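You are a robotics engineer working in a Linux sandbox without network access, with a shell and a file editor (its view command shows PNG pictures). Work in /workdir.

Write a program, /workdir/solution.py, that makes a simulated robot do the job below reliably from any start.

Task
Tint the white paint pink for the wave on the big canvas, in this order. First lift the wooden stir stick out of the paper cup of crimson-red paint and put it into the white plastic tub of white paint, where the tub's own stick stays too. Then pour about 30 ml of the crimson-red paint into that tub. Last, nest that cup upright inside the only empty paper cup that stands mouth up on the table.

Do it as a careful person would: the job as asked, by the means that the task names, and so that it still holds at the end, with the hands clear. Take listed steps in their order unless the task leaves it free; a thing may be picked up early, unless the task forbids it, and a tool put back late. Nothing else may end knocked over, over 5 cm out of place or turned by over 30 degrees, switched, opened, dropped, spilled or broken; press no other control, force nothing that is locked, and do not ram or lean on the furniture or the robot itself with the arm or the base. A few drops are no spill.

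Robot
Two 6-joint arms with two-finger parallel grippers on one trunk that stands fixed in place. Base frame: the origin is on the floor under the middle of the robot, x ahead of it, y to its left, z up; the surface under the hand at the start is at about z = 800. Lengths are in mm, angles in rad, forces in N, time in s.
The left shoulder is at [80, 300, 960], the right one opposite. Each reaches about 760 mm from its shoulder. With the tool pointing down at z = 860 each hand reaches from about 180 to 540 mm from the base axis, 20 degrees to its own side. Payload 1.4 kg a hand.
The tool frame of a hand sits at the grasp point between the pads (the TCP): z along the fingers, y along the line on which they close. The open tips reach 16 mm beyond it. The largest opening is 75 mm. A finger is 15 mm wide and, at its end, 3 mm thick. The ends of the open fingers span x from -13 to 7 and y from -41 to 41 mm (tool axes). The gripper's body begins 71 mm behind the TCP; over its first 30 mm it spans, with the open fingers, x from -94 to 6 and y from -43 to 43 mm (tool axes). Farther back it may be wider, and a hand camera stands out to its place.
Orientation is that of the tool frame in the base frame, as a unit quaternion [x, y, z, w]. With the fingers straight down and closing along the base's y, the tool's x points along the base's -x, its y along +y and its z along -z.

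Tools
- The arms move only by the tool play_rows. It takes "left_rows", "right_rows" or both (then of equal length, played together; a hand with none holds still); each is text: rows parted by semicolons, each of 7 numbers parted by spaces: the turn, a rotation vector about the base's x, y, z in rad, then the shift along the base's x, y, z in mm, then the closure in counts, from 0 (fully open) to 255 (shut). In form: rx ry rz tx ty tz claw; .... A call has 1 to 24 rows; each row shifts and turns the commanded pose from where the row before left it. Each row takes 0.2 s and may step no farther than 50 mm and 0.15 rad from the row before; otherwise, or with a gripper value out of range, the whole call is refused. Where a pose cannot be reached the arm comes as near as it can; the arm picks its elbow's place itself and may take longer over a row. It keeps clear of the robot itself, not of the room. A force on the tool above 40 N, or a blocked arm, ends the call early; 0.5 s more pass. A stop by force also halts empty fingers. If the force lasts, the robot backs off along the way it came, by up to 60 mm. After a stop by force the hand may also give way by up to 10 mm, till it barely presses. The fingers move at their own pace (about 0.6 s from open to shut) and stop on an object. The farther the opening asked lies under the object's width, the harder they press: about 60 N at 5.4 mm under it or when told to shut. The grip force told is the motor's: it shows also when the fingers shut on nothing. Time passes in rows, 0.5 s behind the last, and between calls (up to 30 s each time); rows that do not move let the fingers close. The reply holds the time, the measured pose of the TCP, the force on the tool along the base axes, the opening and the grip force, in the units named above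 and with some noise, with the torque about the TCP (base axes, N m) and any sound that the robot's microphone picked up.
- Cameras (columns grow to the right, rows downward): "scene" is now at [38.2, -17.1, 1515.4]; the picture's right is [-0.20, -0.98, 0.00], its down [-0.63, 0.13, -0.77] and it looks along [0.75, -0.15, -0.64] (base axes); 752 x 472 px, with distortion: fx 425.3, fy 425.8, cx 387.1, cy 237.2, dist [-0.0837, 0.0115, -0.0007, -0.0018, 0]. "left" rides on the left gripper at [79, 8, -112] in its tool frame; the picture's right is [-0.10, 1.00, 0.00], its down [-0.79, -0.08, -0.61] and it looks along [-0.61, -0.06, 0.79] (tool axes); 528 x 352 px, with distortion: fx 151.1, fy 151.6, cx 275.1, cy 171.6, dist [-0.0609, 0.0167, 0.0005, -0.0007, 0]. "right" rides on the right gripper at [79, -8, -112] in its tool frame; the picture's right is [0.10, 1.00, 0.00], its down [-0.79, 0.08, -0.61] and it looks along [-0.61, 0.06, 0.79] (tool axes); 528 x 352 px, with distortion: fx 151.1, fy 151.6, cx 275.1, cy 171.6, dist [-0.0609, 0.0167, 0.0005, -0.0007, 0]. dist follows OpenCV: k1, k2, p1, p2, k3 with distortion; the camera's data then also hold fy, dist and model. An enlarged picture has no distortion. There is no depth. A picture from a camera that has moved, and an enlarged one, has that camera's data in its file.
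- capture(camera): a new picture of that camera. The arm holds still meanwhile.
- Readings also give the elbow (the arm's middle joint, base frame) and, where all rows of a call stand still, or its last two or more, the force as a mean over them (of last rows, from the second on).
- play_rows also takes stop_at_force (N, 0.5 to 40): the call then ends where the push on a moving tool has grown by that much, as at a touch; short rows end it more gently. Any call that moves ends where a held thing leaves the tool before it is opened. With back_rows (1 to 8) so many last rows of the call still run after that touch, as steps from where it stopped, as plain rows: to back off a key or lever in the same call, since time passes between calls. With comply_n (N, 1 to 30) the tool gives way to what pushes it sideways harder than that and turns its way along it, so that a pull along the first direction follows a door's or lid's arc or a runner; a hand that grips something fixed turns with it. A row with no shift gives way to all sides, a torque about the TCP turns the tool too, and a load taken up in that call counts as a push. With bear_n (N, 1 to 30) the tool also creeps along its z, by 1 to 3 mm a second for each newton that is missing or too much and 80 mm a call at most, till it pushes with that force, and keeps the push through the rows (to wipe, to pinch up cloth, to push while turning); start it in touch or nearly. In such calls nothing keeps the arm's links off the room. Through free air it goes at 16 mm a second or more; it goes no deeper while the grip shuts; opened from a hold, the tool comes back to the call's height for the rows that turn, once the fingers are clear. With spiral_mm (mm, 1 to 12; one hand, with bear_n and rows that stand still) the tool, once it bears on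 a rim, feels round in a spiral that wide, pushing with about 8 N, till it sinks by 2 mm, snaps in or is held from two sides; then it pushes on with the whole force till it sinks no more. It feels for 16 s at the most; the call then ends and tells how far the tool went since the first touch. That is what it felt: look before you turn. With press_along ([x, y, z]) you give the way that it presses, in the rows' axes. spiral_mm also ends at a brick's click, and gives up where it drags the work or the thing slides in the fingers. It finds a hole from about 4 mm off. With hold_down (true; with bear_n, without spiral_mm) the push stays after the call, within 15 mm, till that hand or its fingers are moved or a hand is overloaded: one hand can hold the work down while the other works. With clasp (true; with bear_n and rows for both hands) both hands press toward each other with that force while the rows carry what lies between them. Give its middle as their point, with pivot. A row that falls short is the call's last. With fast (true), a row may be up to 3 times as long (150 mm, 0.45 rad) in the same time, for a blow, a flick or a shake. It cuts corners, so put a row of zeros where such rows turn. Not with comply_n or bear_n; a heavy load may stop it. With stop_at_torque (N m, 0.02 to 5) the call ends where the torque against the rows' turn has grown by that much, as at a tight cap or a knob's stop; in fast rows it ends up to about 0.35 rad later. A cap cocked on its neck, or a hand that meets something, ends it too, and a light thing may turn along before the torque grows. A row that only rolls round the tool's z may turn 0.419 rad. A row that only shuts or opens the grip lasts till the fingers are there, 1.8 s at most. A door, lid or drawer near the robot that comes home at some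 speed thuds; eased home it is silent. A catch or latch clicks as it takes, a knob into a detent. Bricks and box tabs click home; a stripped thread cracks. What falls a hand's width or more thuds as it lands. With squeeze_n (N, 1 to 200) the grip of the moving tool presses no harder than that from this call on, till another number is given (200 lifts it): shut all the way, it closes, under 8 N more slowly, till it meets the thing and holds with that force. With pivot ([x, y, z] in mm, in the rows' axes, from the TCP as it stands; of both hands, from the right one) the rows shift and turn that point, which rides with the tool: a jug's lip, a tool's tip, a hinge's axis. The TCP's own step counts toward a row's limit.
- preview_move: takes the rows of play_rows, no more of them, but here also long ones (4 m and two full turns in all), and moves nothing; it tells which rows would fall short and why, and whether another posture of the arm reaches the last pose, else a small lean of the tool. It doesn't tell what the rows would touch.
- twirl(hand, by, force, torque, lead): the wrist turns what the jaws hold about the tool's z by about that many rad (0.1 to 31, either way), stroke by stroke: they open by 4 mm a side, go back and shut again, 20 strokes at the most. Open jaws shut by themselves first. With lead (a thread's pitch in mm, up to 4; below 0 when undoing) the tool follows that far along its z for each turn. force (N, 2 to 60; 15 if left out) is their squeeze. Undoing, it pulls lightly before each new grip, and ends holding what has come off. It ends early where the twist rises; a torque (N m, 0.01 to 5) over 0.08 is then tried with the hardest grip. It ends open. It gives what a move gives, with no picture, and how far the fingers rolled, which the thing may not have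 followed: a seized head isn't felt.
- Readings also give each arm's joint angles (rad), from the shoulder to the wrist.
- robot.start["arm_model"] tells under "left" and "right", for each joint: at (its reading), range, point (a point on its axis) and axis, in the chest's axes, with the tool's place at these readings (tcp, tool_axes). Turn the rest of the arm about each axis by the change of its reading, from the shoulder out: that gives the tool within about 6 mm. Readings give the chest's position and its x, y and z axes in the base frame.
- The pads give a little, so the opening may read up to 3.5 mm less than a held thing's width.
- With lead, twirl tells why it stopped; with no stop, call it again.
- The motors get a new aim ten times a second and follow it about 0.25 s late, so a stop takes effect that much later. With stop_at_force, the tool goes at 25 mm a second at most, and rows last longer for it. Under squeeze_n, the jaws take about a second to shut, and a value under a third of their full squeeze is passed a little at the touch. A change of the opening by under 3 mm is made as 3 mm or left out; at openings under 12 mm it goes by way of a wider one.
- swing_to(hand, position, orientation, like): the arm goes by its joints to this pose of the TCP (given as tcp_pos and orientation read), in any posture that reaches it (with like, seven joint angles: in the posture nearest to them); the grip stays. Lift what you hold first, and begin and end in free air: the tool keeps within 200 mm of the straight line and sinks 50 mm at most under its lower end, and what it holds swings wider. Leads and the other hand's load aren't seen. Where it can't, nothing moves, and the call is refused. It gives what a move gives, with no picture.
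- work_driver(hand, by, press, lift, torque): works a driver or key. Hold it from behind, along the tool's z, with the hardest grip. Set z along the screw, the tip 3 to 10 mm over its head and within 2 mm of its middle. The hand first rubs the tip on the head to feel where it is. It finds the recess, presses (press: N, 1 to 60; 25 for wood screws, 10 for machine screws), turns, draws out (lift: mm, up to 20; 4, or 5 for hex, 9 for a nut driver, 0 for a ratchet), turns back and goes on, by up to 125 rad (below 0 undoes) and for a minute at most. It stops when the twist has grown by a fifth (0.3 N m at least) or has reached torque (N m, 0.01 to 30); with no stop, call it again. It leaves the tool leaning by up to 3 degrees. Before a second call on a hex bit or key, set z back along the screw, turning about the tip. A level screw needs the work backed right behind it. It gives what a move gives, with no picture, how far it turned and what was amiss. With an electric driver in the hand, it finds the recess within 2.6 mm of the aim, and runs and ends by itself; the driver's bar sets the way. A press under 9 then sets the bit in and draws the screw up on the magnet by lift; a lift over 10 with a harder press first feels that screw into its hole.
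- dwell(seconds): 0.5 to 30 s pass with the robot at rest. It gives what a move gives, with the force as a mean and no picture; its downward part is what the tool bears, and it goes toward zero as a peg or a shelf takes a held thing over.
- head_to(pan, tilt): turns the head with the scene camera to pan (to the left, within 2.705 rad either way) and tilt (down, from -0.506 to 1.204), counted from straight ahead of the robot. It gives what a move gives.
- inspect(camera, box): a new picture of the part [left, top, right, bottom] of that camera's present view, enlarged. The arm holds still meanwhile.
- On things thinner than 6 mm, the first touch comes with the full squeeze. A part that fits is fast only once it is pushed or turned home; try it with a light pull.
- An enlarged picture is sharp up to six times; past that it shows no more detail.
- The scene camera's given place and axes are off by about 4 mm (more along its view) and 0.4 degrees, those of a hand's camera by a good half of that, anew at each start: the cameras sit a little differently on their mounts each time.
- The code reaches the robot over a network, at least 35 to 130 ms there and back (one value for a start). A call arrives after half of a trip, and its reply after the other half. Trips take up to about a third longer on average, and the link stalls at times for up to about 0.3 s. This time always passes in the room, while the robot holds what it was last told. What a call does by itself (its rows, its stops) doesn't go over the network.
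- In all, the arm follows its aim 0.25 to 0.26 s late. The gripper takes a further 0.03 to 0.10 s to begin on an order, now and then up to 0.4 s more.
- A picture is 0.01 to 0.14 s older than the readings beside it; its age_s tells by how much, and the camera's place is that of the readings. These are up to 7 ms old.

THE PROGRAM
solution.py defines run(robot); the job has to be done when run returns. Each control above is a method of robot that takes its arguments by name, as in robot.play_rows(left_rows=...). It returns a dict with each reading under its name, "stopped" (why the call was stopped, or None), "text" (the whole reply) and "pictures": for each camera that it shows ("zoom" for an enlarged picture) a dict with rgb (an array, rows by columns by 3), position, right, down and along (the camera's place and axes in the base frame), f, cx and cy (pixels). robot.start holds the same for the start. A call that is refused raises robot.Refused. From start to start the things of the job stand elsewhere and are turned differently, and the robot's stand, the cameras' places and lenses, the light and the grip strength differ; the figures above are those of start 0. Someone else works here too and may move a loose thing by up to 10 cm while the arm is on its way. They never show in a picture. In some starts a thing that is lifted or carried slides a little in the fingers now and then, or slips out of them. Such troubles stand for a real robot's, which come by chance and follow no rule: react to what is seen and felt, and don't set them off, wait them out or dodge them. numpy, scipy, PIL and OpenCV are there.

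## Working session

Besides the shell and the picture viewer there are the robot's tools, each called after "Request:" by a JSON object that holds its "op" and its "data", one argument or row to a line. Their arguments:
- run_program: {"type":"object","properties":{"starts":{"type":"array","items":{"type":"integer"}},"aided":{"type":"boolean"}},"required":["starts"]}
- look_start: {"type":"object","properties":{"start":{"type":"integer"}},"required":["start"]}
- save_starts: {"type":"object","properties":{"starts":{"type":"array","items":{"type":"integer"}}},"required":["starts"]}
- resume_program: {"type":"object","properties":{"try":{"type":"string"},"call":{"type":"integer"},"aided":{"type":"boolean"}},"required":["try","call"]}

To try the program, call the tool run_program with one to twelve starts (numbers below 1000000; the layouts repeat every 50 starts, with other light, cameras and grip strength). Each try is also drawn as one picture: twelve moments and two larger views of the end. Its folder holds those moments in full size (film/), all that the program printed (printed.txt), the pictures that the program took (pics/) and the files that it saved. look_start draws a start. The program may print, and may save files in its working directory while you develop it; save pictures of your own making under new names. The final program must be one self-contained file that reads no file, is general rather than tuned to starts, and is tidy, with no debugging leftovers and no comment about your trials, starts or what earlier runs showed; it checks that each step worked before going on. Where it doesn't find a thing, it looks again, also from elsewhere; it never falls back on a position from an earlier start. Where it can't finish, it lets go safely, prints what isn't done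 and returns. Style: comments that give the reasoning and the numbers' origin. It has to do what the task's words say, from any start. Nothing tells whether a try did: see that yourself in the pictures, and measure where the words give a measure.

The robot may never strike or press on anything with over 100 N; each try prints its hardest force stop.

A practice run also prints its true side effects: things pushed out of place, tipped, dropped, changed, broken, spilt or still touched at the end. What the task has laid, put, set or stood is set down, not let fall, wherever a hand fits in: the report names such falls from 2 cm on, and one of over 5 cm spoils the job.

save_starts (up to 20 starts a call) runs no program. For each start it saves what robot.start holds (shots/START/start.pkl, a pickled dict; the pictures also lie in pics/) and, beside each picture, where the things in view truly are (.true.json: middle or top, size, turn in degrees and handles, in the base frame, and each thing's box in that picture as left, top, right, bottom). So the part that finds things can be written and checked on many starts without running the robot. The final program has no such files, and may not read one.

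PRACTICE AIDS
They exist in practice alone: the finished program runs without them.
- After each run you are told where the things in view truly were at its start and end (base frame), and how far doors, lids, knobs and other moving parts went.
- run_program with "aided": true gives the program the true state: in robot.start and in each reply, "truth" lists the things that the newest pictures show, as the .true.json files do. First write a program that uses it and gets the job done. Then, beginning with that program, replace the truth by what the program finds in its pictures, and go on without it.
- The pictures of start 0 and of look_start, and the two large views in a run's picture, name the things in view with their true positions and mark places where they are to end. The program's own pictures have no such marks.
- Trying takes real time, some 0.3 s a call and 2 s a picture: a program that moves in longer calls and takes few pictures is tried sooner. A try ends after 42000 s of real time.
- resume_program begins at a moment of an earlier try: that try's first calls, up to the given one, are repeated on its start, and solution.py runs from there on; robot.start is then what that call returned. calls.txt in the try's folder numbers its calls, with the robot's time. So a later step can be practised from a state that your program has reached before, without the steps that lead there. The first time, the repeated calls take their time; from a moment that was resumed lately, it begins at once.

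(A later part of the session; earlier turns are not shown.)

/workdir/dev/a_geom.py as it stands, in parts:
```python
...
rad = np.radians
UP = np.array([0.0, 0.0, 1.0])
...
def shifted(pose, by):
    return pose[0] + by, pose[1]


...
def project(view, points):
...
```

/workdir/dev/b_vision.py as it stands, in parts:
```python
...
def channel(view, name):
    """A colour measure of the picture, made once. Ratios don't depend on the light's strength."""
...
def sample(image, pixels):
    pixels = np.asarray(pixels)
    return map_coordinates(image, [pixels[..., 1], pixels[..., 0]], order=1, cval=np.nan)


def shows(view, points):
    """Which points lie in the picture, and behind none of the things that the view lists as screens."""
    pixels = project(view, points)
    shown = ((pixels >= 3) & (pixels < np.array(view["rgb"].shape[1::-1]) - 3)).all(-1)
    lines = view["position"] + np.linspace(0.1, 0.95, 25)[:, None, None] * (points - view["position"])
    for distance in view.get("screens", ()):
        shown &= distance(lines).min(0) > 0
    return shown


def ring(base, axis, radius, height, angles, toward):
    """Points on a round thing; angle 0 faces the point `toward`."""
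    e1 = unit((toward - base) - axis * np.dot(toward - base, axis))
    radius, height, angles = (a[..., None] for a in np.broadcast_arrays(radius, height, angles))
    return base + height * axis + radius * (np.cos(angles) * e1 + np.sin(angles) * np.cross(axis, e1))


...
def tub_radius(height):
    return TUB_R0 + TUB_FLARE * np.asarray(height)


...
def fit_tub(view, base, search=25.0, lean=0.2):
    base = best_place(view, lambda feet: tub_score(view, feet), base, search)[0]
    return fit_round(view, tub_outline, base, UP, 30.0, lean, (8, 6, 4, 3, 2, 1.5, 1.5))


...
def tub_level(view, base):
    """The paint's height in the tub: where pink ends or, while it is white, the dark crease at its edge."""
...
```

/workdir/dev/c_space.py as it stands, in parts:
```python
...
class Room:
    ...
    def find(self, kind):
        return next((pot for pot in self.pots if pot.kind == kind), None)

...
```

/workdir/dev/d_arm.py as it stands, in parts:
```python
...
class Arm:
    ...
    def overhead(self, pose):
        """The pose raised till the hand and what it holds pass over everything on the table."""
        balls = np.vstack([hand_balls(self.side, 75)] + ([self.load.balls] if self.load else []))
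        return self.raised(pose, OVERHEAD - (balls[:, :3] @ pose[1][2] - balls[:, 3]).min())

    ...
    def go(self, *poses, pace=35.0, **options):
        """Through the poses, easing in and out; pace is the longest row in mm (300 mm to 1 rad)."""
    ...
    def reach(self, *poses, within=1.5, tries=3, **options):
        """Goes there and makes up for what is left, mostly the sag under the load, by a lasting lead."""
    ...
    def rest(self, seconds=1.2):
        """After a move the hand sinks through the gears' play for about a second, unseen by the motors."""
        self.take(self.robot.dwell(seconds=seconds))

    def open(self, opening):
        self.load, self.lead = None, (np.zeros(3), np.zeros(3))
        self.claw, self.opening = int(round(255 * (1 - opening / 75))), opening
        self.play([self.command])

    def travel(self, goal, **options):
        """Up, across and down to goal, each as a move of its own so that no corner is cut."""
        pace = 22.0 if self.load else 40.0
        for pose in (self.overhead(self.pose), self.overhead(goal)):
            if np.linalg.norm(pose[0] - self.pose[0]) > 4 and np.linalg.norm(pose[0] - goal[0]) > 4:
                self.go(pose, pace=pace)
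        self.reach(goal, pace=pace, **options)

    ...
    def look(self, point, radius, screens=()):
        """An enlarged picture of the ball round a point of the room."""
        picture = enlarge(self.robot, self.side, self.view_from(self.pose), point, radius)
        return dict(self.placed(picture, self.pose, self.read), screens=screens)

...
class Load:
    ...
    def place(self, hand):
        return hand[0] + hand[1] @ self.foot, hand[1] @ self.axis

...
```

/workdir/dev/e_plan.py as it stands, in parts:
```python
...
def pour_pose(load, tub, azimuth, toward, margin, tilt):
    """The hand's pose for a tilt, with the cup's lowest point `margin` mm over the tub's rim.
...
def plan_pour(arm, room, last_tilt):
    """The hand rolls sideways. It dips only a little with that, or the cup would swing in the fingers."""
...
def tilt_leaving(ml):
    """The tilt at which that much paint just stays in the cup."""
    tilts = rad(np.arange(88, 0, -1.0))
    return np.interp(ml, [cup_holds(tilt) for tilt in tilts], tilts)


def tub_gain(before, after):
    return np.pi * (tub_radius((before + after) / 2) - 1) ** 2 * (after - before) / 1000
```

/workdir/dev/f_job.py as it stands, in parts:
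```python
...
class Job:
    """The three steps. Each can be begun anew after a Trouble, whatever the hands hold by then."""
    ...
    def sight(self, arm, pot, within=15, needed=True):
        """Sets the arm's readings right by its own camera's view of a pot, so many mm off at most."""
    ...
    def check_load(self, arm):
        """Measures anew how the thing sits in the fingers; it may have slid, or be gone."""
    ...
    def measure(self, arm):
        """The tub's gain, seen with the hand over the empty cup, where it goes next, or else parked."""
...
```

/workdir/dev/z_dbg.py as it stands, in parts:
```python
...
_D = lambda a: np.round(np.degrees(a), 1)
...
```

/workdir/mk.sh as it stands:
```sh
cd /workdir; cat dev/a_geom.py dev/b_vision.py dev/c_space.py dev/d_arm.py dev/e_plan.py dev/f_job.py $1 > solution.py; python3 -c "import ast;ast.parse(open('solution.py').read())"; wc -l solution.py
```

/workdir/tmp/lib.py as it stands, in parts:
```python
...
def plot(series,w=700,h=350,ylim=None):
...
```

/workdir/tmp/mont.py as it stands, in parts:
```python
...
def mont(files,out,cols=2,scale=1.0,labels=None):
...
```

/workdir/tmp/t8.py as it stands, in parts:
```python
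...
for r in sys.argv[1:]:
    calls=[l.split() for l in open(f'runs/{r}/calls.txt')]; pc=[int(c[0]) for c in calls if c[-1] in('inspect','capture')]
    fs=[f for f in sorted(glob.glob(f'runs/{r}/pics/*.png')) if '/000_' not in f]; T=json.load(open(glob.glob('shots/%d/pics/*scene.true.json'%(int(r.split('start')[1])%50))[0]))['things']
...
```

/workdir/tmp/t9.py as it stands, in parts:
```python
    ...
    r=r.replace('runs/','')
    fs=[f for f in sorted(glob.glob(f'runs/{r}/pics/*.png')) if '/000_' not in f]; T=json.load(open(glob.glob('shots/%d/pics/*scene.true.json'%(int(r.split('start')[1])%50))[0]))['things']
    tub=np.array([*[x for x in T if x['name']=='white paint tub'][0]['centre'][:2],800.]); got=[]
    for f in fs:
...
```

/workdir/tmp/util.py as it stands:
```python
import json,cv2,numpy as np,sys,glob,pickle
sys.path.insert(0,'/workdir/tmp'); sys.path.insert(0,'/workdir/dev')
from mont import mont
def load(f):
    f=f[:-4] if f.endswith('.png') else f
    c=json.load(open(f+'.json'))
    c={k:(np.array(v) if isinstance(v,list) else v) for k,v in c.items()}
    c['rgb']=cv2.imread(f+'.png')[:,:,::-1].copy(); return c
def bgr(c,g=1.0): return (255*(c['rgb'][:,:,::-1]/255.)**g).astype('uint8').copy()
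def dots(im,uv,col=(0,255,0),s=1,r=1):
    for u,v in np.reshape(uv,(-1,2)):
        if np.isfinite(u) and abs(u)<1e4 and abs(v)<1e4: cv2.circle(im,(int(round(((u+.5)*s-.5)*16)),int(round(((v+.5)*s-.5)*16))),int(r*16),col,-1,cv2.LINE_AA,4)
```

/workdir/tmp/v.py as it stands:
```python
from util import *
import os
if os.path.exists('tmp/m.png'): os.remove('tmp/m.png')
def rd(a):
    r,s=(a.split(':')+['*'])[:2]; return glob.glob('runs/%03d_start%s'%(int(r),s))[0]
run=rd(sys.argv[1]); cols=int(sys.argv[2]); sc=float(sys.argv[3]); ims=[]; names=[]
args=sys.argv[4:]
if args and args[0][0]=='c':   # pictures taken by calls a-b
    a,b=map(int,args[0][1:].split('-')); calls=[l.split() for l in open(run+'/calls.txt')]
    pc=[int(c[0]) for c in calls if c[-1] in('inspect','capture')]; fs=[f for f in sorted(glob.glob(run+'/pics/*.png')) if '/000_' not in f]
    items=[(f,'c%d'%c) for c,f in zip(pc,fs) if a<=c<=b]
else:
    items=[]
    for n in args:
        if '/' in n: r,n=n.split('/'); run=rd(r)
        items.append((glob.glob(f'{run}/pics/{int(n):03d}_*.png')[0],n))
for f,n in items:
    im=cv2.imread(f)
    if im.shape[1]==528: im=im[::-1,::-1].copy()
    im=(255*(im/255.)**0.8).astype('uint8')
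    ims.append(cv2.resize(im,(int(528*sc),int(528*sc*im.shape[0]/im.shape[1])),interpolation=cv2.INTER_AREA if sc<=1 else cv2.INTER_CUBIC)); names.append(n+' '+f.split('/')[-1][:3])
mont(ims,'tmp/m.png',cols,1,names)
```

View /workdir/tmp/m.png

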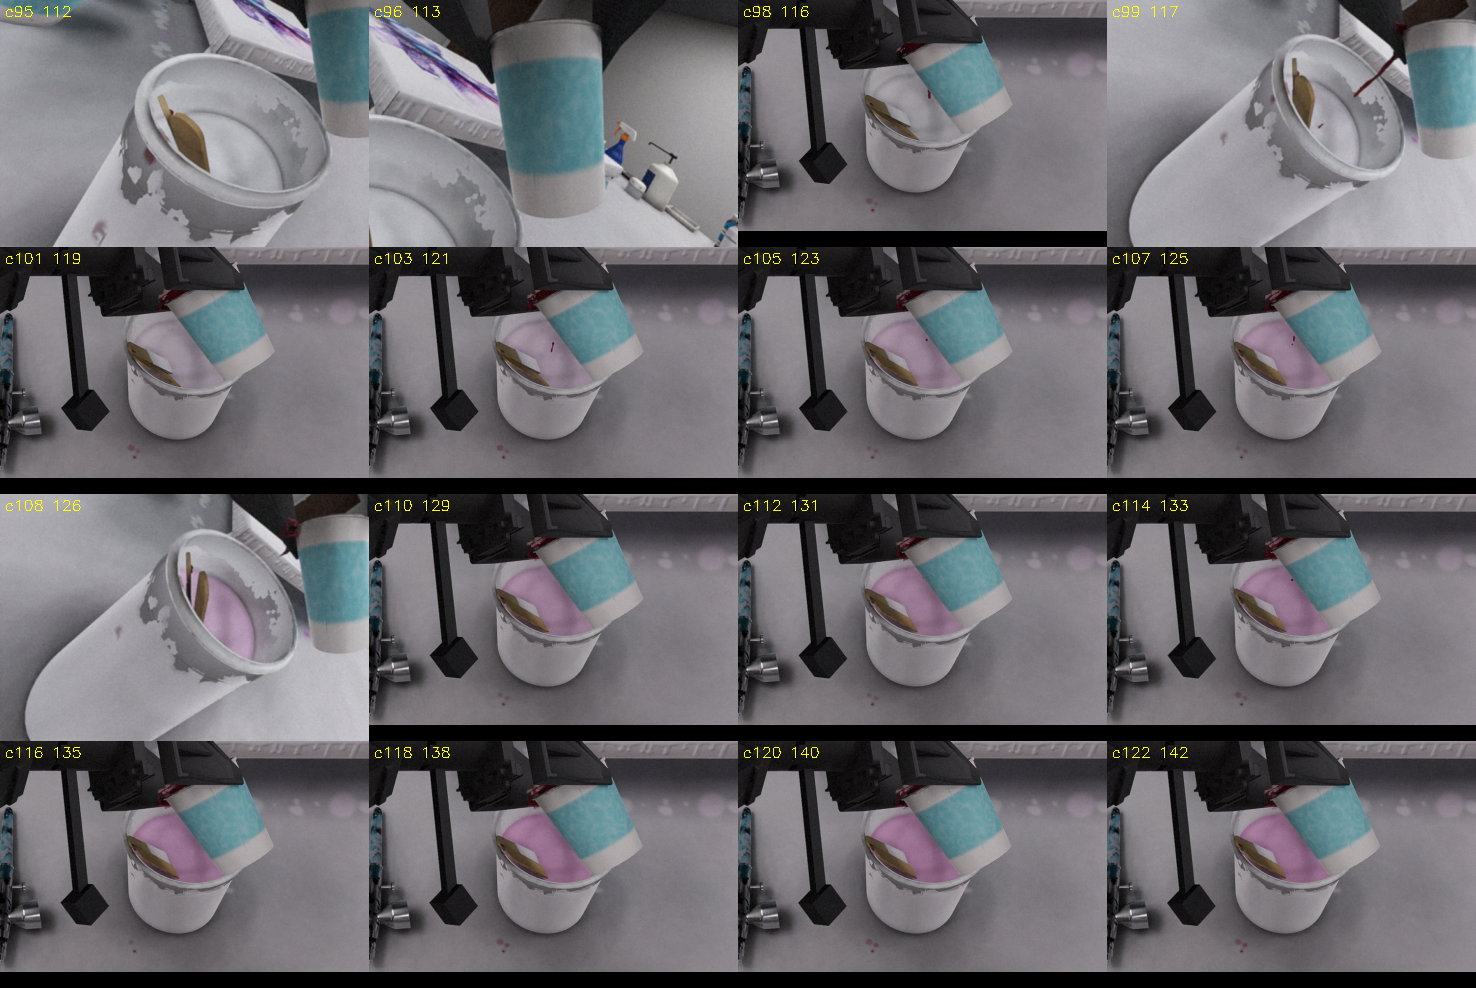

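```bash
cd /workdir; cat > tmp/t10.py <<'E'
from lib import *
ims=[]
def prof(v,b,ax,name,hs,spread=0.9):
    an=np.pi+np.linspace(-spread,spread,61)
    pts=ring(b,ax,tub_radius(hs[:,None])-.5,hs[:,None],an,v['position'])
    return np.nanmedian(sample(channel(v,name),project(v,pts)),1)
def lev(v,b,ax):
    hs=np.arange(50,80,.1); pink,light=prof(v,b,ax,'pink',hs),prof(v,b,ax,'light',hs)
    return hs[gaussian_filter1d(pink,8,order=1).argmin()],hs[gaussian_filter1d(light,12,order=2).argmax()],hs[gaussian_filter1d(light,6,order=2).argmax()],pink[:50].mean()-pink[-50:].mean()
for r in sys.argv[1:]:
    r=r.replace('runs/','')
    calls=[l.split() for l in open(f'runs/{r}/calls.txt')]; pc=[(int(c[0]),c[1]) for c in calls if c[-1] in('inspect','capture')]
    fs=[f for f in sorted(glob.glob(f'runs/{r}/pics/*.png')) if '/000_' not in f]; T=json.load(open(glob.glob('shots/%d/pics/*scene.true.json'%(int(r.split('start')[1])%50))[0]))['things']
    tub=np.array([*[x for x in T if x['name']=='white paint tub'][0]['centre'][:2],800.]); out=[]
    for (c,t),f in zip(pc,fs):
        if 'scene' in f or c<60: continue
        v=load(f)
        if v['rgb'].shape[1]!=528 or abs(v['right'][2])<0.3 or np.linalg.norm(project(v,tub+75*UP)-[264,176])>150: continue
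        b,ax,s=fit_tub(v,tub,35,0.06)
        if s<.55: continue
        l=lev(v,b,ax); out.append('c%d %.2f: %.1f %.1f %.1f %.2f'%(c,s,*l))
        hs=np.arange(82,50,-0.2); an=np.pi+np.linspace(-1.1,1.1,240)
        uv=project(v,ring(b,ax,tub_radius(hs[:,None])-.5,hs[:,None],an,v['position'])).astype('float32')
        im=cv2.remap(bgr(v,1),uv[...,0],uv[...,1],cv2.INTER_CUBIC)
        for h in range(55,82,5): y=int((82-h)/.2); cv2.line(im,(0,y),(12,y),(255,0,0)); cv2.putText(im,str(h),(13,y+4),0,.35,(255,0,0))
        cv2.putText(im,'%s c%d'%(r[9:],c),(60,12),0,.4,(0,0,0)); ims.append(im)
    print(r,' | '.join(out))
mont(ims[:30],'tmp/m.png',6,1)
E
python3 tmp/t10.py runs/033* runs/032_start{16,20} runs/034*
```

```text
033_start16 c92 0.82: 65.7 63.2 63.1 -0.00 | c95 0.84: 76.0 63.9 63.8 -0.00 | c99 0.82: 65.0 65.4 65.2 0.00
033_start9 c88 0.83: 65.5 63.5 63.4 -0.00 | c91 0.74: 65.2 63.6 63.6 -0.00 | c95 0.82: 67.1 64.9 64.4 -0.00 | c104 0.83: 66.2 66.6 67.2 0.03
032_start16 c90 0.83: 68.9 63.1 63.0 -0.00 | c94 0.64: 72.9 63.1 63.5 -0.00 | c109 0.56: 65.0 66.5 67.2 0.07 | c112 0.57: 64.9 77.2 77.8 0.07
032_start20 c130 0.66: 65.9 64.3 64.2 -0.00 | c134 0.66: 66.1 64.4 64.3 -0.00 | c149 0.68: 67.3 67.1 67.2 0.05 | c152 0.85: 66.6 67.3 67.3 0.05
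034_start17 c90 0.79: 65.5 63.7 63.8 -0.00 | c93 0.72: 67.2 65.2 65.1 -0.00
034_start18 c93 0.79: 65.3 64.1 64.1 -0.00 | c96 0.76: 65.7 64.0 64.1 -0.00
034_start19 c89 0.91: 64.6 63.2 63.1 -0.00 | c92 0.85: 66.1 63.8 63.8 -0.00
034_start2 c126 0.84: 66.2 64.4 64.3 -0.00 | c131 0.70: 66.4 64.6 64.5 -0.00
034_start21 c87 0.86: 62.1 62.7 62.6 -0.00 | c90 0.59: 54.8 63.9 64.0 -0.00
034_start22 c93 0.86: 65.4 63.2 63.0 -0.00 | c96 0.72: 65.9 63.9 63.9 -0.00 | c113 0.86: 66.2 66.9 66.9 0.04 | c116 0.71: 66.5 66.9 66.8 0.04
034_start23 c89 0.83: 66.6 64.2 64.0 -0.00 | c92 0.79: 65.9 64.2 64.0 -0.00 | c108 0.80: 66.5 66.9 67.1 0.06 | c111 0.81: 66.7 67.6 67.5 0.06
034_start38 c90 0.84: 65.8 63.3 63.3 -0.00 | c93 0.87: 65.3 64.1 64.0 -0.00
```

View /workdir/tmp/m.png

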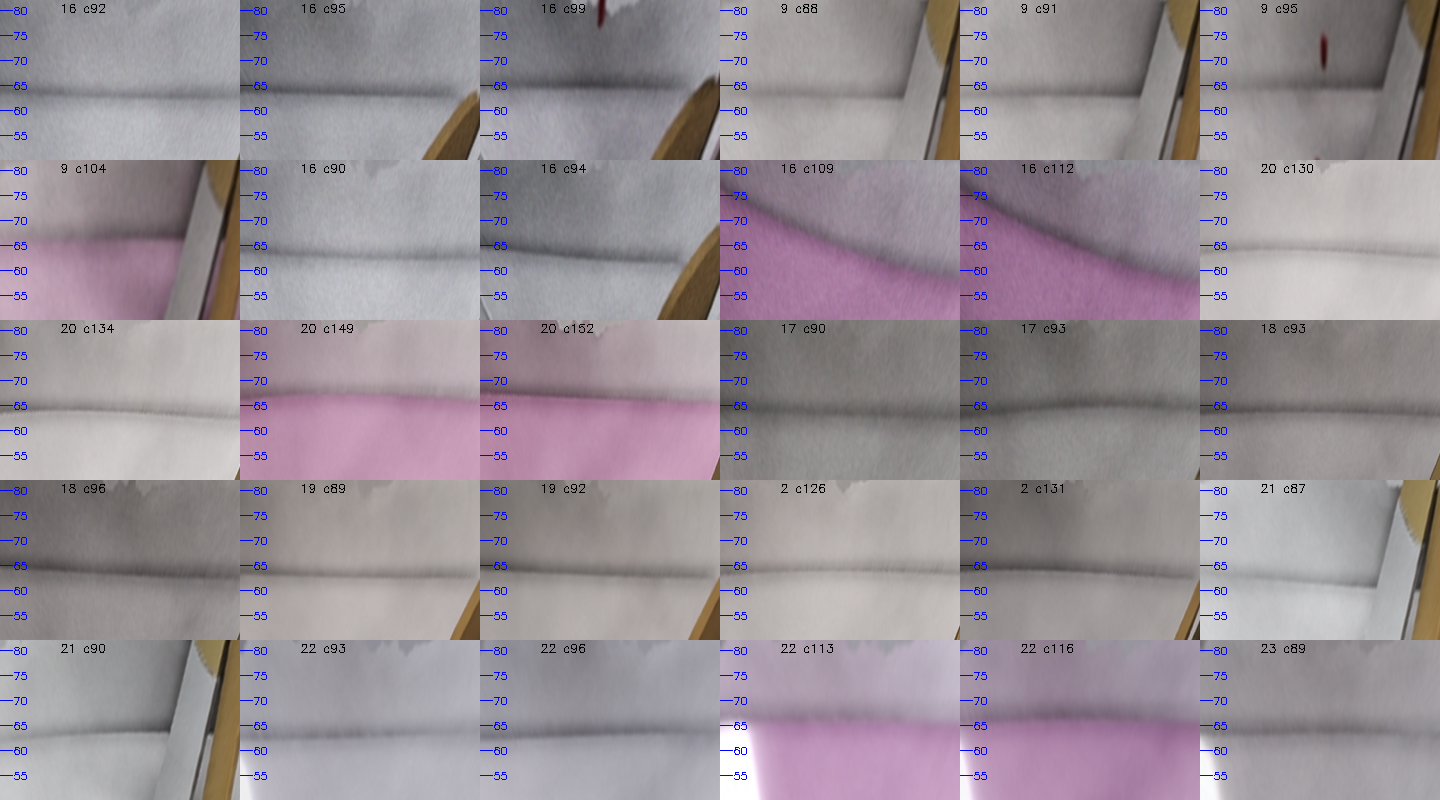

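```bash
cd /workdir; cat > tmp/t11.py <<'E'
from lib import *
S=[]
def prof(v,b,ax,im,hs,spread=0.9):
    an=np.pi+np.linspace(-spread,spread,61)
    pts=ring(b,ax,tub_radius(hs[:,None])-.5,hs[:,None],an,v['position'])
    return np.nanmedian(sample(im,project(v,pts)),1)
P=[]
for r in sys.argv[1:]:
    r=r.replace('runs/','')
    fs=[f for f in sorted(glob.glob(f'runs/{r}/pics/*.png')) if '/000_' not in f]; T=json.load(open(glob.glob('shots/%d/pics/*scene.true.json'%(int(r.split('start')[1])%50))[0]))['things']
    tub=np.array([*[x for x in T if x['name']=='white paint tub'][0]['centre'][:2],800.]); got=[]
    for f in fs:
        if 'scene' in f: continue
        v=load(f)
        if v['rgb'].shape[1]==528 or np.linalg.norm(project(v,tub+75*UP)-[376,236])>40: continue
        b,_,seen=fit_tub(v,tub,lean=1e-4)
        if seen>.72: got.append((f[-12:-9],v,b,seen))
    hs=np.arange(56,76,.1); ser=[]; out=[]
    for c,v,b,s in [got[0],got[2],got[-1]]:
        R=prof(v,b,UP,np.log(v['planes'][0]+10),hs); G=prof(v,b,UP,np.log(v['planes'][1]+10),hs)
        ser+=[(hs,R),(hs,G)]
        out.append('%.1f R %.1f %.1f %.1f'%(tub_level(v,b),hs[gaussian_filter1d(R,12,order=2).argmax()],hs[gaussian_filter1d(R,6,order=2).argmax()],hs[gaussian_filter1d(R,6,order=1).argmin()]))
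    print(r,' | '.join(out)); P.append(plot(ser,460,260))
mont(P[:6],'tmp/m.png',3,1)
E
python3 tmp/t11.py runs/034* runs/032_start{0,9,11,12,13,16,20,33}
```

```text
034_start17 64.7 R 64.7 64.9 59.0 | 63.5 R 63.5 63.6 62.3 | 68.3 R 67.5 67.7 65.0
034_start18 64.3 R 64.5 64.4 57.9 | 63.5 R 63.5 63.4 62.4 | 67.3 R 66.7 66.8 65.7
034_start19 64.7 R 64.7 64.6 59.6 | 63.5 R 63.5 63.4 62.4 | 66.9 R 65.9 66.2 64.4
034_start2 64.1 R 64.2 64.4 59.1 | 63.6 R 63.6 63.6 62.5 | 68.8 R 68.0 68.2 66.8
034_start21 64.0 R 64.2 64.6 59.7 | 63.3 R 63.4 63.3 62.3 | 67.0 R 66.1 66.3 64.7
034_start22 64.4 R 64.3 64.1 59.9 | 63.8 R 63.8 63.7 62.6 | 68.2 R 67.3 67.5 66.2
034_start23 65.1 R 65.0 65.4 59.3 | 63.9 R 63.9 63.8 62.2 | 67.6 R 67.1 67.1 65.0
034_start38 64.7 R 64.7 65.5 58.7 | 63.6 R 63.6 63.6 62.3 | 67.4 R 66.7 66.9 63.3
032_start0 64.4 R 64.5 64.7 60.1 | 63.9 R 63.9 63.7 62.6 | 68.2 R 67.4 67.5 66.0
032_start9 64.3 R 64.3 64.3 57.4 | 63.5 R 63.5 63.4 62.2 | 67.4 R 66.6 66.7 65.4
032_start11 64.5 R 64.4 65.0 59.6 | 63.6 R 63.6 63.5 62.3 | 67.6 R 66.5 66.6 64.5
032_start12 64.4 R 64.4 64.8 59.8 | 63.8 R 63.7 63.7 62.5 | 67.3 R 66.7 66.8 65.3
032_start13 64.6 R 64.7 64.4 59.8 | 63.7 R 63.7 63.6 62.5 | 67.4 R 66.6 66.6 65.5
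032_start16 64.9 R 64.8 64.9 60.3 | 63.6 R 63.6 63.6 62.4 | 69.1 R 68.5 68.5 67.4
032_start20 64.6 R 64.6 64.7 58.8 | 63.8 R 63.7 63.6 62.6 | 69.1 R 68.2 68.4 67.3
032_start33 64.4 R 64.4 64.4 59.0 | 63.7 R 63.7 63.7 62.5 | 67.3 R 66.8 66.8 65.3
```

View /workdir/tmp/m.png

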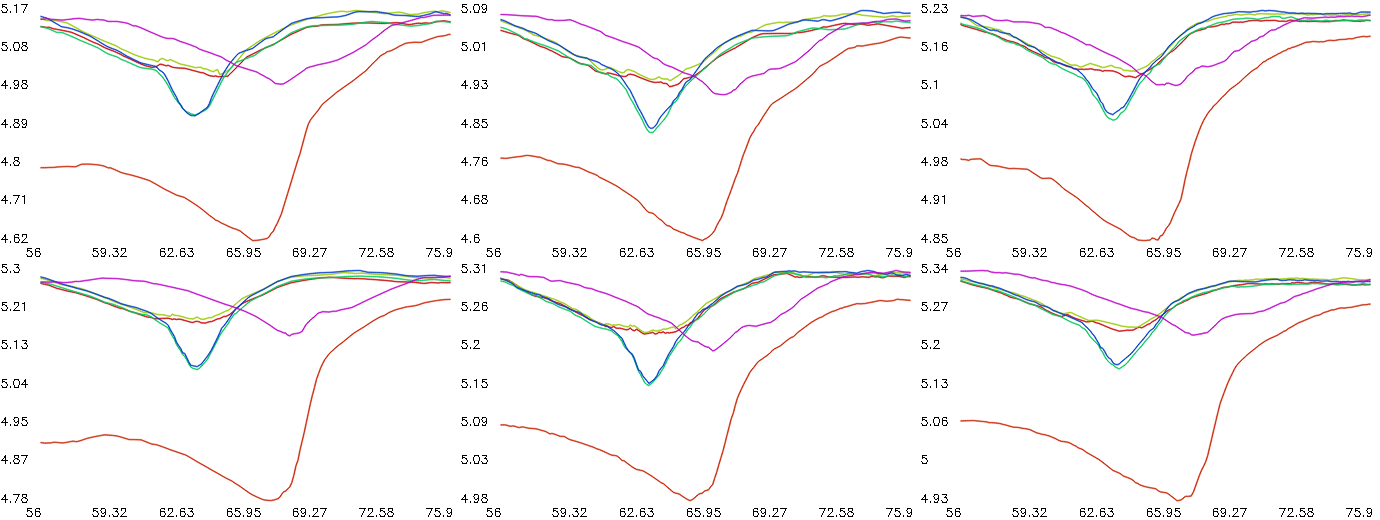

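```bash
cd /workdir; cp dev/z_dbg.py tmp/z2.py; cat >> tmp/z2.py <<'E'

import pickle
def _tip(self, arm, last):
    tub = self.room.find("tub")
    plan = plan_pour(arm, self.room, last + rad(3))[1]
    def poses(begin, end):
        return [pour_pose(arm.load, tub, *plan, tilt) for tilt in np.linspace(begin, end, 9)[1:]]
    arm.travel(arm.overhead(pour_pose(arm.load, tub, *plan, 0.0)), tries=1)
    self.check_load(arm)
    plan = plan_pour(arm, self.room, last + rad(3))[1] or plan
    dry = tilt_leaving(self.paint - self.poured) - rad(5)
    arm.reach(*(shifted(pose, 18 * UP) for pose in poses(0, dry)), tries=1, pace=20)
    self.sight(arm, tub, 35)
    arm.reach(poses(0, dry)[-1], within=3, pace=10)
    self.sight(arm, tub)
    self.check_load(arm)
    S = []
    def snap():
        v = arm.look(tub.base + 85 * UP, 78)
        S.append(dict(view={k: x for k, x in v.items() if k != 'screens'}, t=arm.reply['time'], pose=arm.pose, tilt=np.arccos(arm.load.place(arm.pose)[1] @ UP), true=_T.get('cup'), base=tub.base))
    snap()
    tilt = dry
    for nxt in [dry + rad(5), dry + rad(9)] + list(last + rad(np.arange(-7, 0.5, 1.0))):
        if nxt < tilt: continue
        arm.go(pour_pose(arm.load, tub, *plan, nxt), pace=10); tilt = nxt
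        snap()
    for s in (1, 1, 2, 4, 8):
        arm.rest(s); snap()
    self.tilts.append(last)
    arm.go(*poses(last, dry + rad(5)), pace=25)
    arm.rest(1.5); snap()
    arm.go(*poses(dry + rad(5), 0), pace=20)
    self.measure(arm)
    P('head level', self.white, self.room.find('tub').level, tub_gain(self.white, self.room.find('tub').level), 'paint', self.paint, 'aim', _D(last))
    pickle.dump(dict(S=S, white=self.white, level=self.room.find('tub').level, paint=self.paint), open('live.pkl', 'wb'))
    raise KeyError
Job.tip = _tip
E
sh mk.sh tmp/z2.py
```

```text
1592 solution.py
```

Request:
{"op": "run_program", "data": {
  "starts": [24,25,27,21],
  "aided": true
}}

```text
start 24: the program ran to its end; ended at 169 s after 132 calls; force stops 0; side effects: magenta cup is still touched; picture: runs/035_start24/film.png
truly, at the start (base frame, mm): magenta stir stick middle [675.0, -62.0, 867.0], turned 148.0 degrees; white paint tub middle [510.0, -135.0, 854.0], turned 90.0 degrees; magenta paint cup middle [693.0, -73.0, 839.0], turned 90.0 degrees; empty paper cup middle [725.0, 94.0, 839.0], turned -93.0 degrees; white stir stick middle [507.0, -126.0, 861.0], turned 109.0 degrees; upturned paper cup middle [654.0, -178.0, 839.0], turned -50.0 degrees; airbrush middle [522.0, 42.0, 808.0], turned 179.0 degrees; airbrush trigger middle [512.0, 15.0, 811.0], slid to -0.0 (shut 0.0, open 3.0)
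truly, at the end (base frame, mm): magenta stir stick middle [495.0, -131.0, 863.0], turned 111.0 degrees; white paint tub middle [510.0, -135.0, 854.0], turned 90.0 degrees; magenta paint cup middle [703.0, 93.0, 983.0], turned 92.0 degrees; empty paper cup middle [725.0, 94.0, 839.0], turned -93.0 degrees; blue stir stick middle [757.0, -16.0, 866.0], turned -176.0 degrees; blue paint cup middle [779.0, -16.0, 839.0], turned 90.0 degrees; violet stir stick middle [884.0, -32.0, 867.0], turned 167.0 degrees; airbrush middle [522.0, 42.0, 808.0], turned 179.0 degrees; airbrush trigger middle [512.0, 15.0, 811.0], slid to -0.0 (shut 0.0, open 3.0); violet paint cup middle [905.0, -37.0, 839.0], turned 90.0 degrees; upturned paper cup middle [654.0, -178.0, 839.0], turned -50.0 degrees; white stir stick middle [510.0, -126.0, 861.0], turned 111.0 degrees; purple stir stick middle [989.0, -55.0, 866.0], turned 154.0 degrees; purple paint cup middle [1009.0, -64.0, 839.0], turned 90.0 degrees
truly, parts that move: airbrush trigger slides from 0 (shut) to 3 (open) mm: -0 at the start, -0 to -0 on the way, -0 at the end
shut l 14.5 [653.8 -42.3 916.6] az-32 p24
release stick [ 503.6 -153.3  809.5] tilt 20.4
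shut l 57.5 [696.6 -69.3 858.7] az-12 p22
head level 63.700000000000195 66.40000000000023 20.678836287310666 paint 101.56527235747056 aim 60.1
 return r
  File "solution.py", line 1440, in pour
    self.tip(arm, tilt_leaving(self.paint - WANTED_ML) + np.clip(head, 0, 2 * POUR_HEAD))
    ~~~~~~~~^^^^^^^^^^^^^^^^^^^^^^^^^^^^^^^^^^^^^^^^^^^^^^^^^^^^^^^^^^^^^^^^^^^^^^^^^^^^^
  File "solution.py", line 1591, in _tip
    raise KeyError
KeyError

start 25: the program ran to its end; ended at 180 s after 130 calls; force stops 0; side effects: magenta cup is still touched; picture: runs/035_start25/film.png
truly, at the start (base frame, mm): magenta stir stick middle [575.0, -62.0, 867.0], turned 148.0 degrees; white paint tub middle [410.0, -135.0, 854.0], turned 90.0 degrees; magenta paint cup middle [593.0, -73.0, 839.0], turned 90.0 degrees; empty paper cup middle [663.0, 80.0, 839.0], turned 17.0 degrees; white stir stick middle [407.0, -126.0, 861.0], turned 109.0 degrees; upturned paper cup middle [554.0, -178.0, 839.0], turned -50.0 degrees; airbrush middle [422.0, 42.0, 808.0], turned 179.0 degrees; airbrush trigger middle [412.0, 15.0, 811.0], slid to -0.0 (shut 0.0, open 3.0); large wet canvas middle [750.0, -450.0, 893.0], turned 90.0 degrees; blue stir stick middle [658.0, -18.0, 867.0], turned -173.0 degrees; blue paint cup middle [679.0, -16.0, 839.0], turned 90.0 degrees; upturned paper cup middle [554.0, -722.0, 839.0], turned -50.0 degrees
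truly, at the end (base frame, mm): magenta stir stick middle [396.0, -131.0, 863.0], turned 111.0 degrees; white paint tub middle [410.0, -135.0, 854.0], turned 90.0 degrees; magenta paint cup middle [643.0, 80.0, 982.0], turned 72.0 degrees; empty paper cup middle [663.0, 80.0, 839.0], turned 17.0 degrees; blue stir stick middle [658.0, -17.0, 867.0], turned -174.0 degrees; blue paint cup middle [679.0, -16.0, 839.0], turned 90.0 degrees; violet stir stick middle [784.0, -32.0, 867.0], turned 167.0 degrees; violet paint cup middle [805.0, -37.0, 839.0], turned 90.0 degrees; airbrush middle [422.0, 42.0, 808.0], turned 179.0 degrees; airbrush trigger middle [412.0, 15.0, 811.0], slid to -0.0 (shut 0.0, open 3.0); purple stir stick middle [889.0, -55.0, 866.0], turned 154.0 degrees; upturned paper cup middle [554.0, -178.0, 839.0], turned -50.0 degrees; white stir stick middle [410.0, -125.0, 861.0], turned 111.0 degrees; purple paint cup middle [909.0, -64.0, 839.0], turned 90.0 degrees; upturned paper cup middle [554.0, -722.0, 839.0], turned -50.0 degrees; upturned paper cup middle [960.0, -164.0, 839.0], turned -91.0 degrees
truly, parts that move: airbrush trigger slides from 0 (shut) to 3 (open) mm: -0 at the start, -0 to -0 on the way, -0 at the end
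shut l 14.5 [546.2 -44.4 914.1] az-30 p25
release stick [ 392.4 -155.6  806.5] tilt 20.5
shut l 60.0 [589.2 -75.6 869.6] az-8 p28
head level 63.700000000000195 67.80000000000025 31.488512211769184 paint 93.42926104893408 aim 62.3
 return r
  File "solution.py", line 1440, in pour
    self.tip(arm, tilt_leaving(self.paint - WANTED_ML) + np.clip(head, 0, 2 * POUR_HEAD))
    ~~~~~~~~^^^^^^^^^^^^^^^^^^^^^^^^^^^^^^^^^^^^^^^^^^^^^^^^^^^^^^^^^^^^^^^^^^^^^^^^^^^^^
  File "solution.py", line 1591, in _tip
    raise KeyError
KeyError

start 27: the program ran to its end; ended at 89 s after 89 calls; force stops 0; side effects: none; picture: runs/035_start27/film.png
truly, at the start (base frame, mm): magenta stir stick middle [625.0, -12.0, 867.0], turned 148.0 degrees; white paint tub middle [460.0, -85.0, 854.0], turned 90.0 degrees; magenta paint cup middle [643.0, -23.0, 839.0], turned 90.0 degrees; empty paper cup middle [663.0, 179.0, 839.0], turned -93.0 degrees; white stir stick middle [457.0, -76.0, 861.0], turned 109.0 degrees; airbrush middle [472.0, 92.0, 808.0], turned 179.0 degrees; airbrush trigger middle [462.0, 65.0, 811.0], slid to -0.0 (shut 0.0, open 3.0); upturned paper cup middle [604.0, -128.0, 839.0], turned -50.0 degrees; blue stir stick middle [708.0, 32.0, 867.0], turned -173.0 degrees; large wet canvas middle [800.0, -400.0, 893.0], turned 90.0 degrees; blue paint cup middle [729.0, 34.0, 839.0], turned 90.0 degrees; upturned paper cup middle [604.0, -672.0, 839.0], turned -50.0 degrees
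truly, at the end (base frame, mm): magenta stir stick middle [625.0, -12.0, 867.0], turned 148.0 degrees; white paint tub middle [460.0, -85.0, 854.0], turned 90.0 degrees; magenta paint cup middle [643.0, -23.0, 839.0], turned 90.0 degrees; empty paper cup middle [663.0, 179.0, 839.0], turned -93.0 degrees; white stir stick middle [457.0, -76.0, 861.0], turned 109.0 degrees; airbrush middle [472.0, 92.0, 808.0], turned 179.0 degrees; upturned paper cup middle [604.0, -672.0, 839.0], turned -50.0 degrees; airbrush trigger middle [462.0, 65.0, 811.0], slid to -0.0 (shut 0.0, open 3.0)
truly, parts that move: airbrush trigger slides from 0 (shut) to 3 (open) mm: -0 at the start, -0 to -0 on the way, -0 at the end
Setback: the red pot is not where it was
Setback: the red pot is not where it was
Setback: the red pot is not where it was
Setback: the red pot is not where it was
Setback: the red pot is not where it was
Not done: the stick is not in the tub; the paint is not poured; the cup is not nested
TROUBLE 19 the red pot is not where it was
TROUBLE 34 the red pot is not where it was
TROUBLE 49 the red pot is not where it was
TROUBLE 64 the red pot is not where it was
TROUBLE 79 the red pot is not where it was

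start 21: the program ran to its end; ended at 169 s after 129 calls; force stops 0; side effects: magenta cup is still touched; picture: runs/035_start21/film.png
truly, at the start (base frame, mm): magenta stir stick middle [675.0, -62.0, 867.0], turned 148.0 degrees; white paint tub middle [510.0, -135.0, 854.0], turned 90.0 degrees; magenta paint cup middle [693.0, -73.0, 839.0], turned 90.0 degrees; empty paper cup middle [722.0, 93.0, 839.0], turned 143.0 degrees; white stir stick middle [507.0, -126.0, 861.0], turned 109.0 degrees; upturned paper cup middle [654.0, -178.0, 839.0], turned -50.0 degrees; airbrush middle [522.0, 42.0, 808.0], turned 179.0 degrees; airbrush trigger middle [512.0, 15.0, 811.0], slid to -0.0 (shut 0.0, open 3.0)
truly, at the end (base frame, mm): magenta stir stick middle [496.0, -131.0, 863.0], turned 111.0 degrees; white paint tub middle [510.0, -135.0, 854.0], turned 90.0 degrees; magenta paint cup middle [701.0, 66.0, 983.0], turned 144.0 degrees; empty paper cup middle [722.0, 93.0, 839.0], turned 143.0 degrees; blue stir stick middle [758.0, -17.0, 867.0], turned -174.0 degrees; blue paint cup middle [779.0, -16.0, 839.0], turned 90.0 degrees; violet stir stick middle [884.0, -32.0, 867.0], turned 167.0 degrees; airbrush middle [522.0, 42.0, 808.0], turned 179.0 degrees; airbrush trigger middle [512.0, 15.0, 811.0], slid to -0.0 (shut 0.0, open 3.0); upturned paper cup middle [654.0, -178.0, 839.0], turned -50.0 degrees; violet paint cup middle [905.0, -37.0, 839.0], turned 90.0 degrees; white stir stick middle [510.0, -125.0, 861.0], turned 111.0 degrees; purple stir stick middle [989.0, -55.0, 866.0], turned 154.0 degrees; purple paint cup middle [1009.0, -64.0, 839.0], turned 90.0 degrees
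truly, parts that move: airbrush trigger slides from 0 (shut) to 3 (open) mm: -0 at the start, -0 to -0 on the way, -0 at the end
shut l 14.4 [641.2 -44.5 914.3] az-32 p20
release stick [ 489.8 -153.2  805.4] tilt 20.0
shut r 58.5 [679.5 -71.1 868.7] az-16 p19
head level 63.30000000000019 67.60000000000025 32.985274899130125 paint 106.00063342922023 aim 58.9
 return r
  File "solution.py", line 1440, in pour
    self.tip(arm, tilt_leaving(self.paint - WANTED_ML) + np.clip(head, 0, 2 * POUR_HEAD))
    ~~~~~~~~^^^^^^^^^^^^^^^^^^^^^^^^^^^^^^^^^^^^^^^^^^^^^^^^^^^^^^^^^^^^^^^^^^^^^^^^^^^^^
  File "solution.py", line 1591, in _tip
    raise KeyError
KeyError
```

```bash
cd /workdir; head -12 runs/035_start27/log.txt | cut -c1-400; sed -n '/release stick/,/shut l 5/p' runs/035_start24/log.txt | grep -v survey | cut -c1-200; python3 tmp/v.py 035:27 3 0.9 c17-19
```

```text
  2 reach l [ 320.  430. 1040.] az10 p45 miss [-0.9 -1.2 -0.9] tw [ 0.1  0.2 -0.1] lead [0.7 1.  0.7] slack 155
  3 mount [-1.5 -0.2  0.4]
  5 reach r [ 320. -430. 1040.] az-10 p45 miss [ 0.1  0.4 -0.7] tw [-0.3  0.3 -0.1] lead [0. 0. 0.] slack 155
  6 mount [-5.4 -1.1  3.5]
 14 survey [('other', [732.0, 35.0], [186.0], 44.3, 0), ('red', [646.0, -22.0], [148.0], 45.5, 0), ('empty', [665.0, 181.0], [], 22.8, 0), ('other', [859.0, 14.0], [166.0], 40.9, 0), ('empty', [964.0, -13.0], [152.0], 46.8, 0), ('tub', [462.0, -85.0], [110.0], 64.3, 260)]
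 16 reach l [ 506.9   64.7 1038.7] az-32 p25 miss [-0.6  1.3 -1.6] tw [ 0.3  0.2 -0.1] lead [ 0.5 -1.   1.2] slack 156
 19    weak fit_round 0.11
 19    weak fit_round 0.07
 19 TROUBLE 19 the red pot is not where it was
 22 reach l [ 320.  430. 1040.] az10 p45 miss [ 0.   0.8 -0.3] tw [-0.1  0.2 -0.2] lead [0. 0. 0.] slack 155
 29 survey [('other', [732.0, 35.0], [186.0], 44.3, 0), ('red', [646.0, -22.0], [148.0], 45.5, 0), ('empty', [665.0, 181.0], [], 24.7, 0), ('other', [859.0, 14.0], [166.0], 41.0, 0), ('empty', [964.0, -13.0], [152.0], 46.8, 0), ('tub', [462.0, -85.0], [110.0], 64.5, 260)]
 31 reach l [ 506.9   64.7 1038.7] az-32 p25 miss [ 0.7  0.8 -0.8] tw [0.1 0.2 0.2] lead [0. 0. 0.] slack 154
 50 release stick [ 503.6 -153.3  809.5] tilt 20.4
 51    TRUTH magenta stir stick [492.0, -129.0, 863.0] 108.0 53 [803.0, 924.0]
 53 reach l [ 320.  430. 1040.] az10 p45 miss [-0.1 -1.  -1.1] tw [ 0.   0.1 -0.2] lead [0. 0. 0.] slack 151
 61 reach l [ 560.4  -41.7 1001.5] az-12 p19 miss [ 1.2 -1.7  1.9] tw [-0.4 -0.3  0.1] lead [-1.   1.4 -1.5] slack 97
 64   sight [-4.   2.6  1.8] ax [-0.  -0.2] off [10.9  5.3 -8.5] twist [0.8 1.3 0. ] tcp-base [-136.    26.6  201.3]
 66 reach l [654.9 -62.  923.2] az-12 p21 miss [-0.4  0.5 -1.1] tw [ 0.3  0.1 -0.3] lead [-1.   1.4 -1.5] slack 38
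 68   sight [2.  2.4 0.8] ax [-0.2 -0.1] off [ 9.3  3.2 -9.2] twist [0.6 1.5 0. ] tcp-base [-48.8   8.6 121.4]
 69 reach l [662.2 -63.5 882.3] az-12 p21 miss [-0.8  0.8 -1.2] tw [ 0.5  0.2 -0.3] lead [-1.   1.4 -1.5] slack 37
 71   sight [-0.4 -0.4 -0.3] ax [ 0.4 -0.2] off [ 9.1  3.8 -9.2] twist [0.5 1.1 0. ] tcp-base [-40.3   9.9  81.2]
 73 reach l [682.3 -67.9 874.5] az-12 p21 miss [1.5 0.7 0.1] tw [0.  0.2 0. ] lead [ 0.2 -0.2  0.9] slack 16
 75   sight [-0.4 -0.2 -0. ] ax [ 0.1 -0.2] off [ 9.3  4.3 -9.2] twist [0.2 1.  0. ] tcp-base [-17.5   5.4  74.6]
 76 reach l [698.7 -71.4 868. ] az-12 p21 miss [-0.2 -1.  -0.6] tw [0.2 0.3 0. ] lead [ 0.2 -0.2  0.9] slack 1
 78   sight [ 2.5 -1.7  0.3] ax [-0.2 -0.2] off [ 7.1  6.3 -9.5] twist [ 0.   1.1 -0. ] tcp-base [-4.5  1.1 69.4]
 81 shut l 57.5 [696.6 -69.3 858.7] az-12 p22
```

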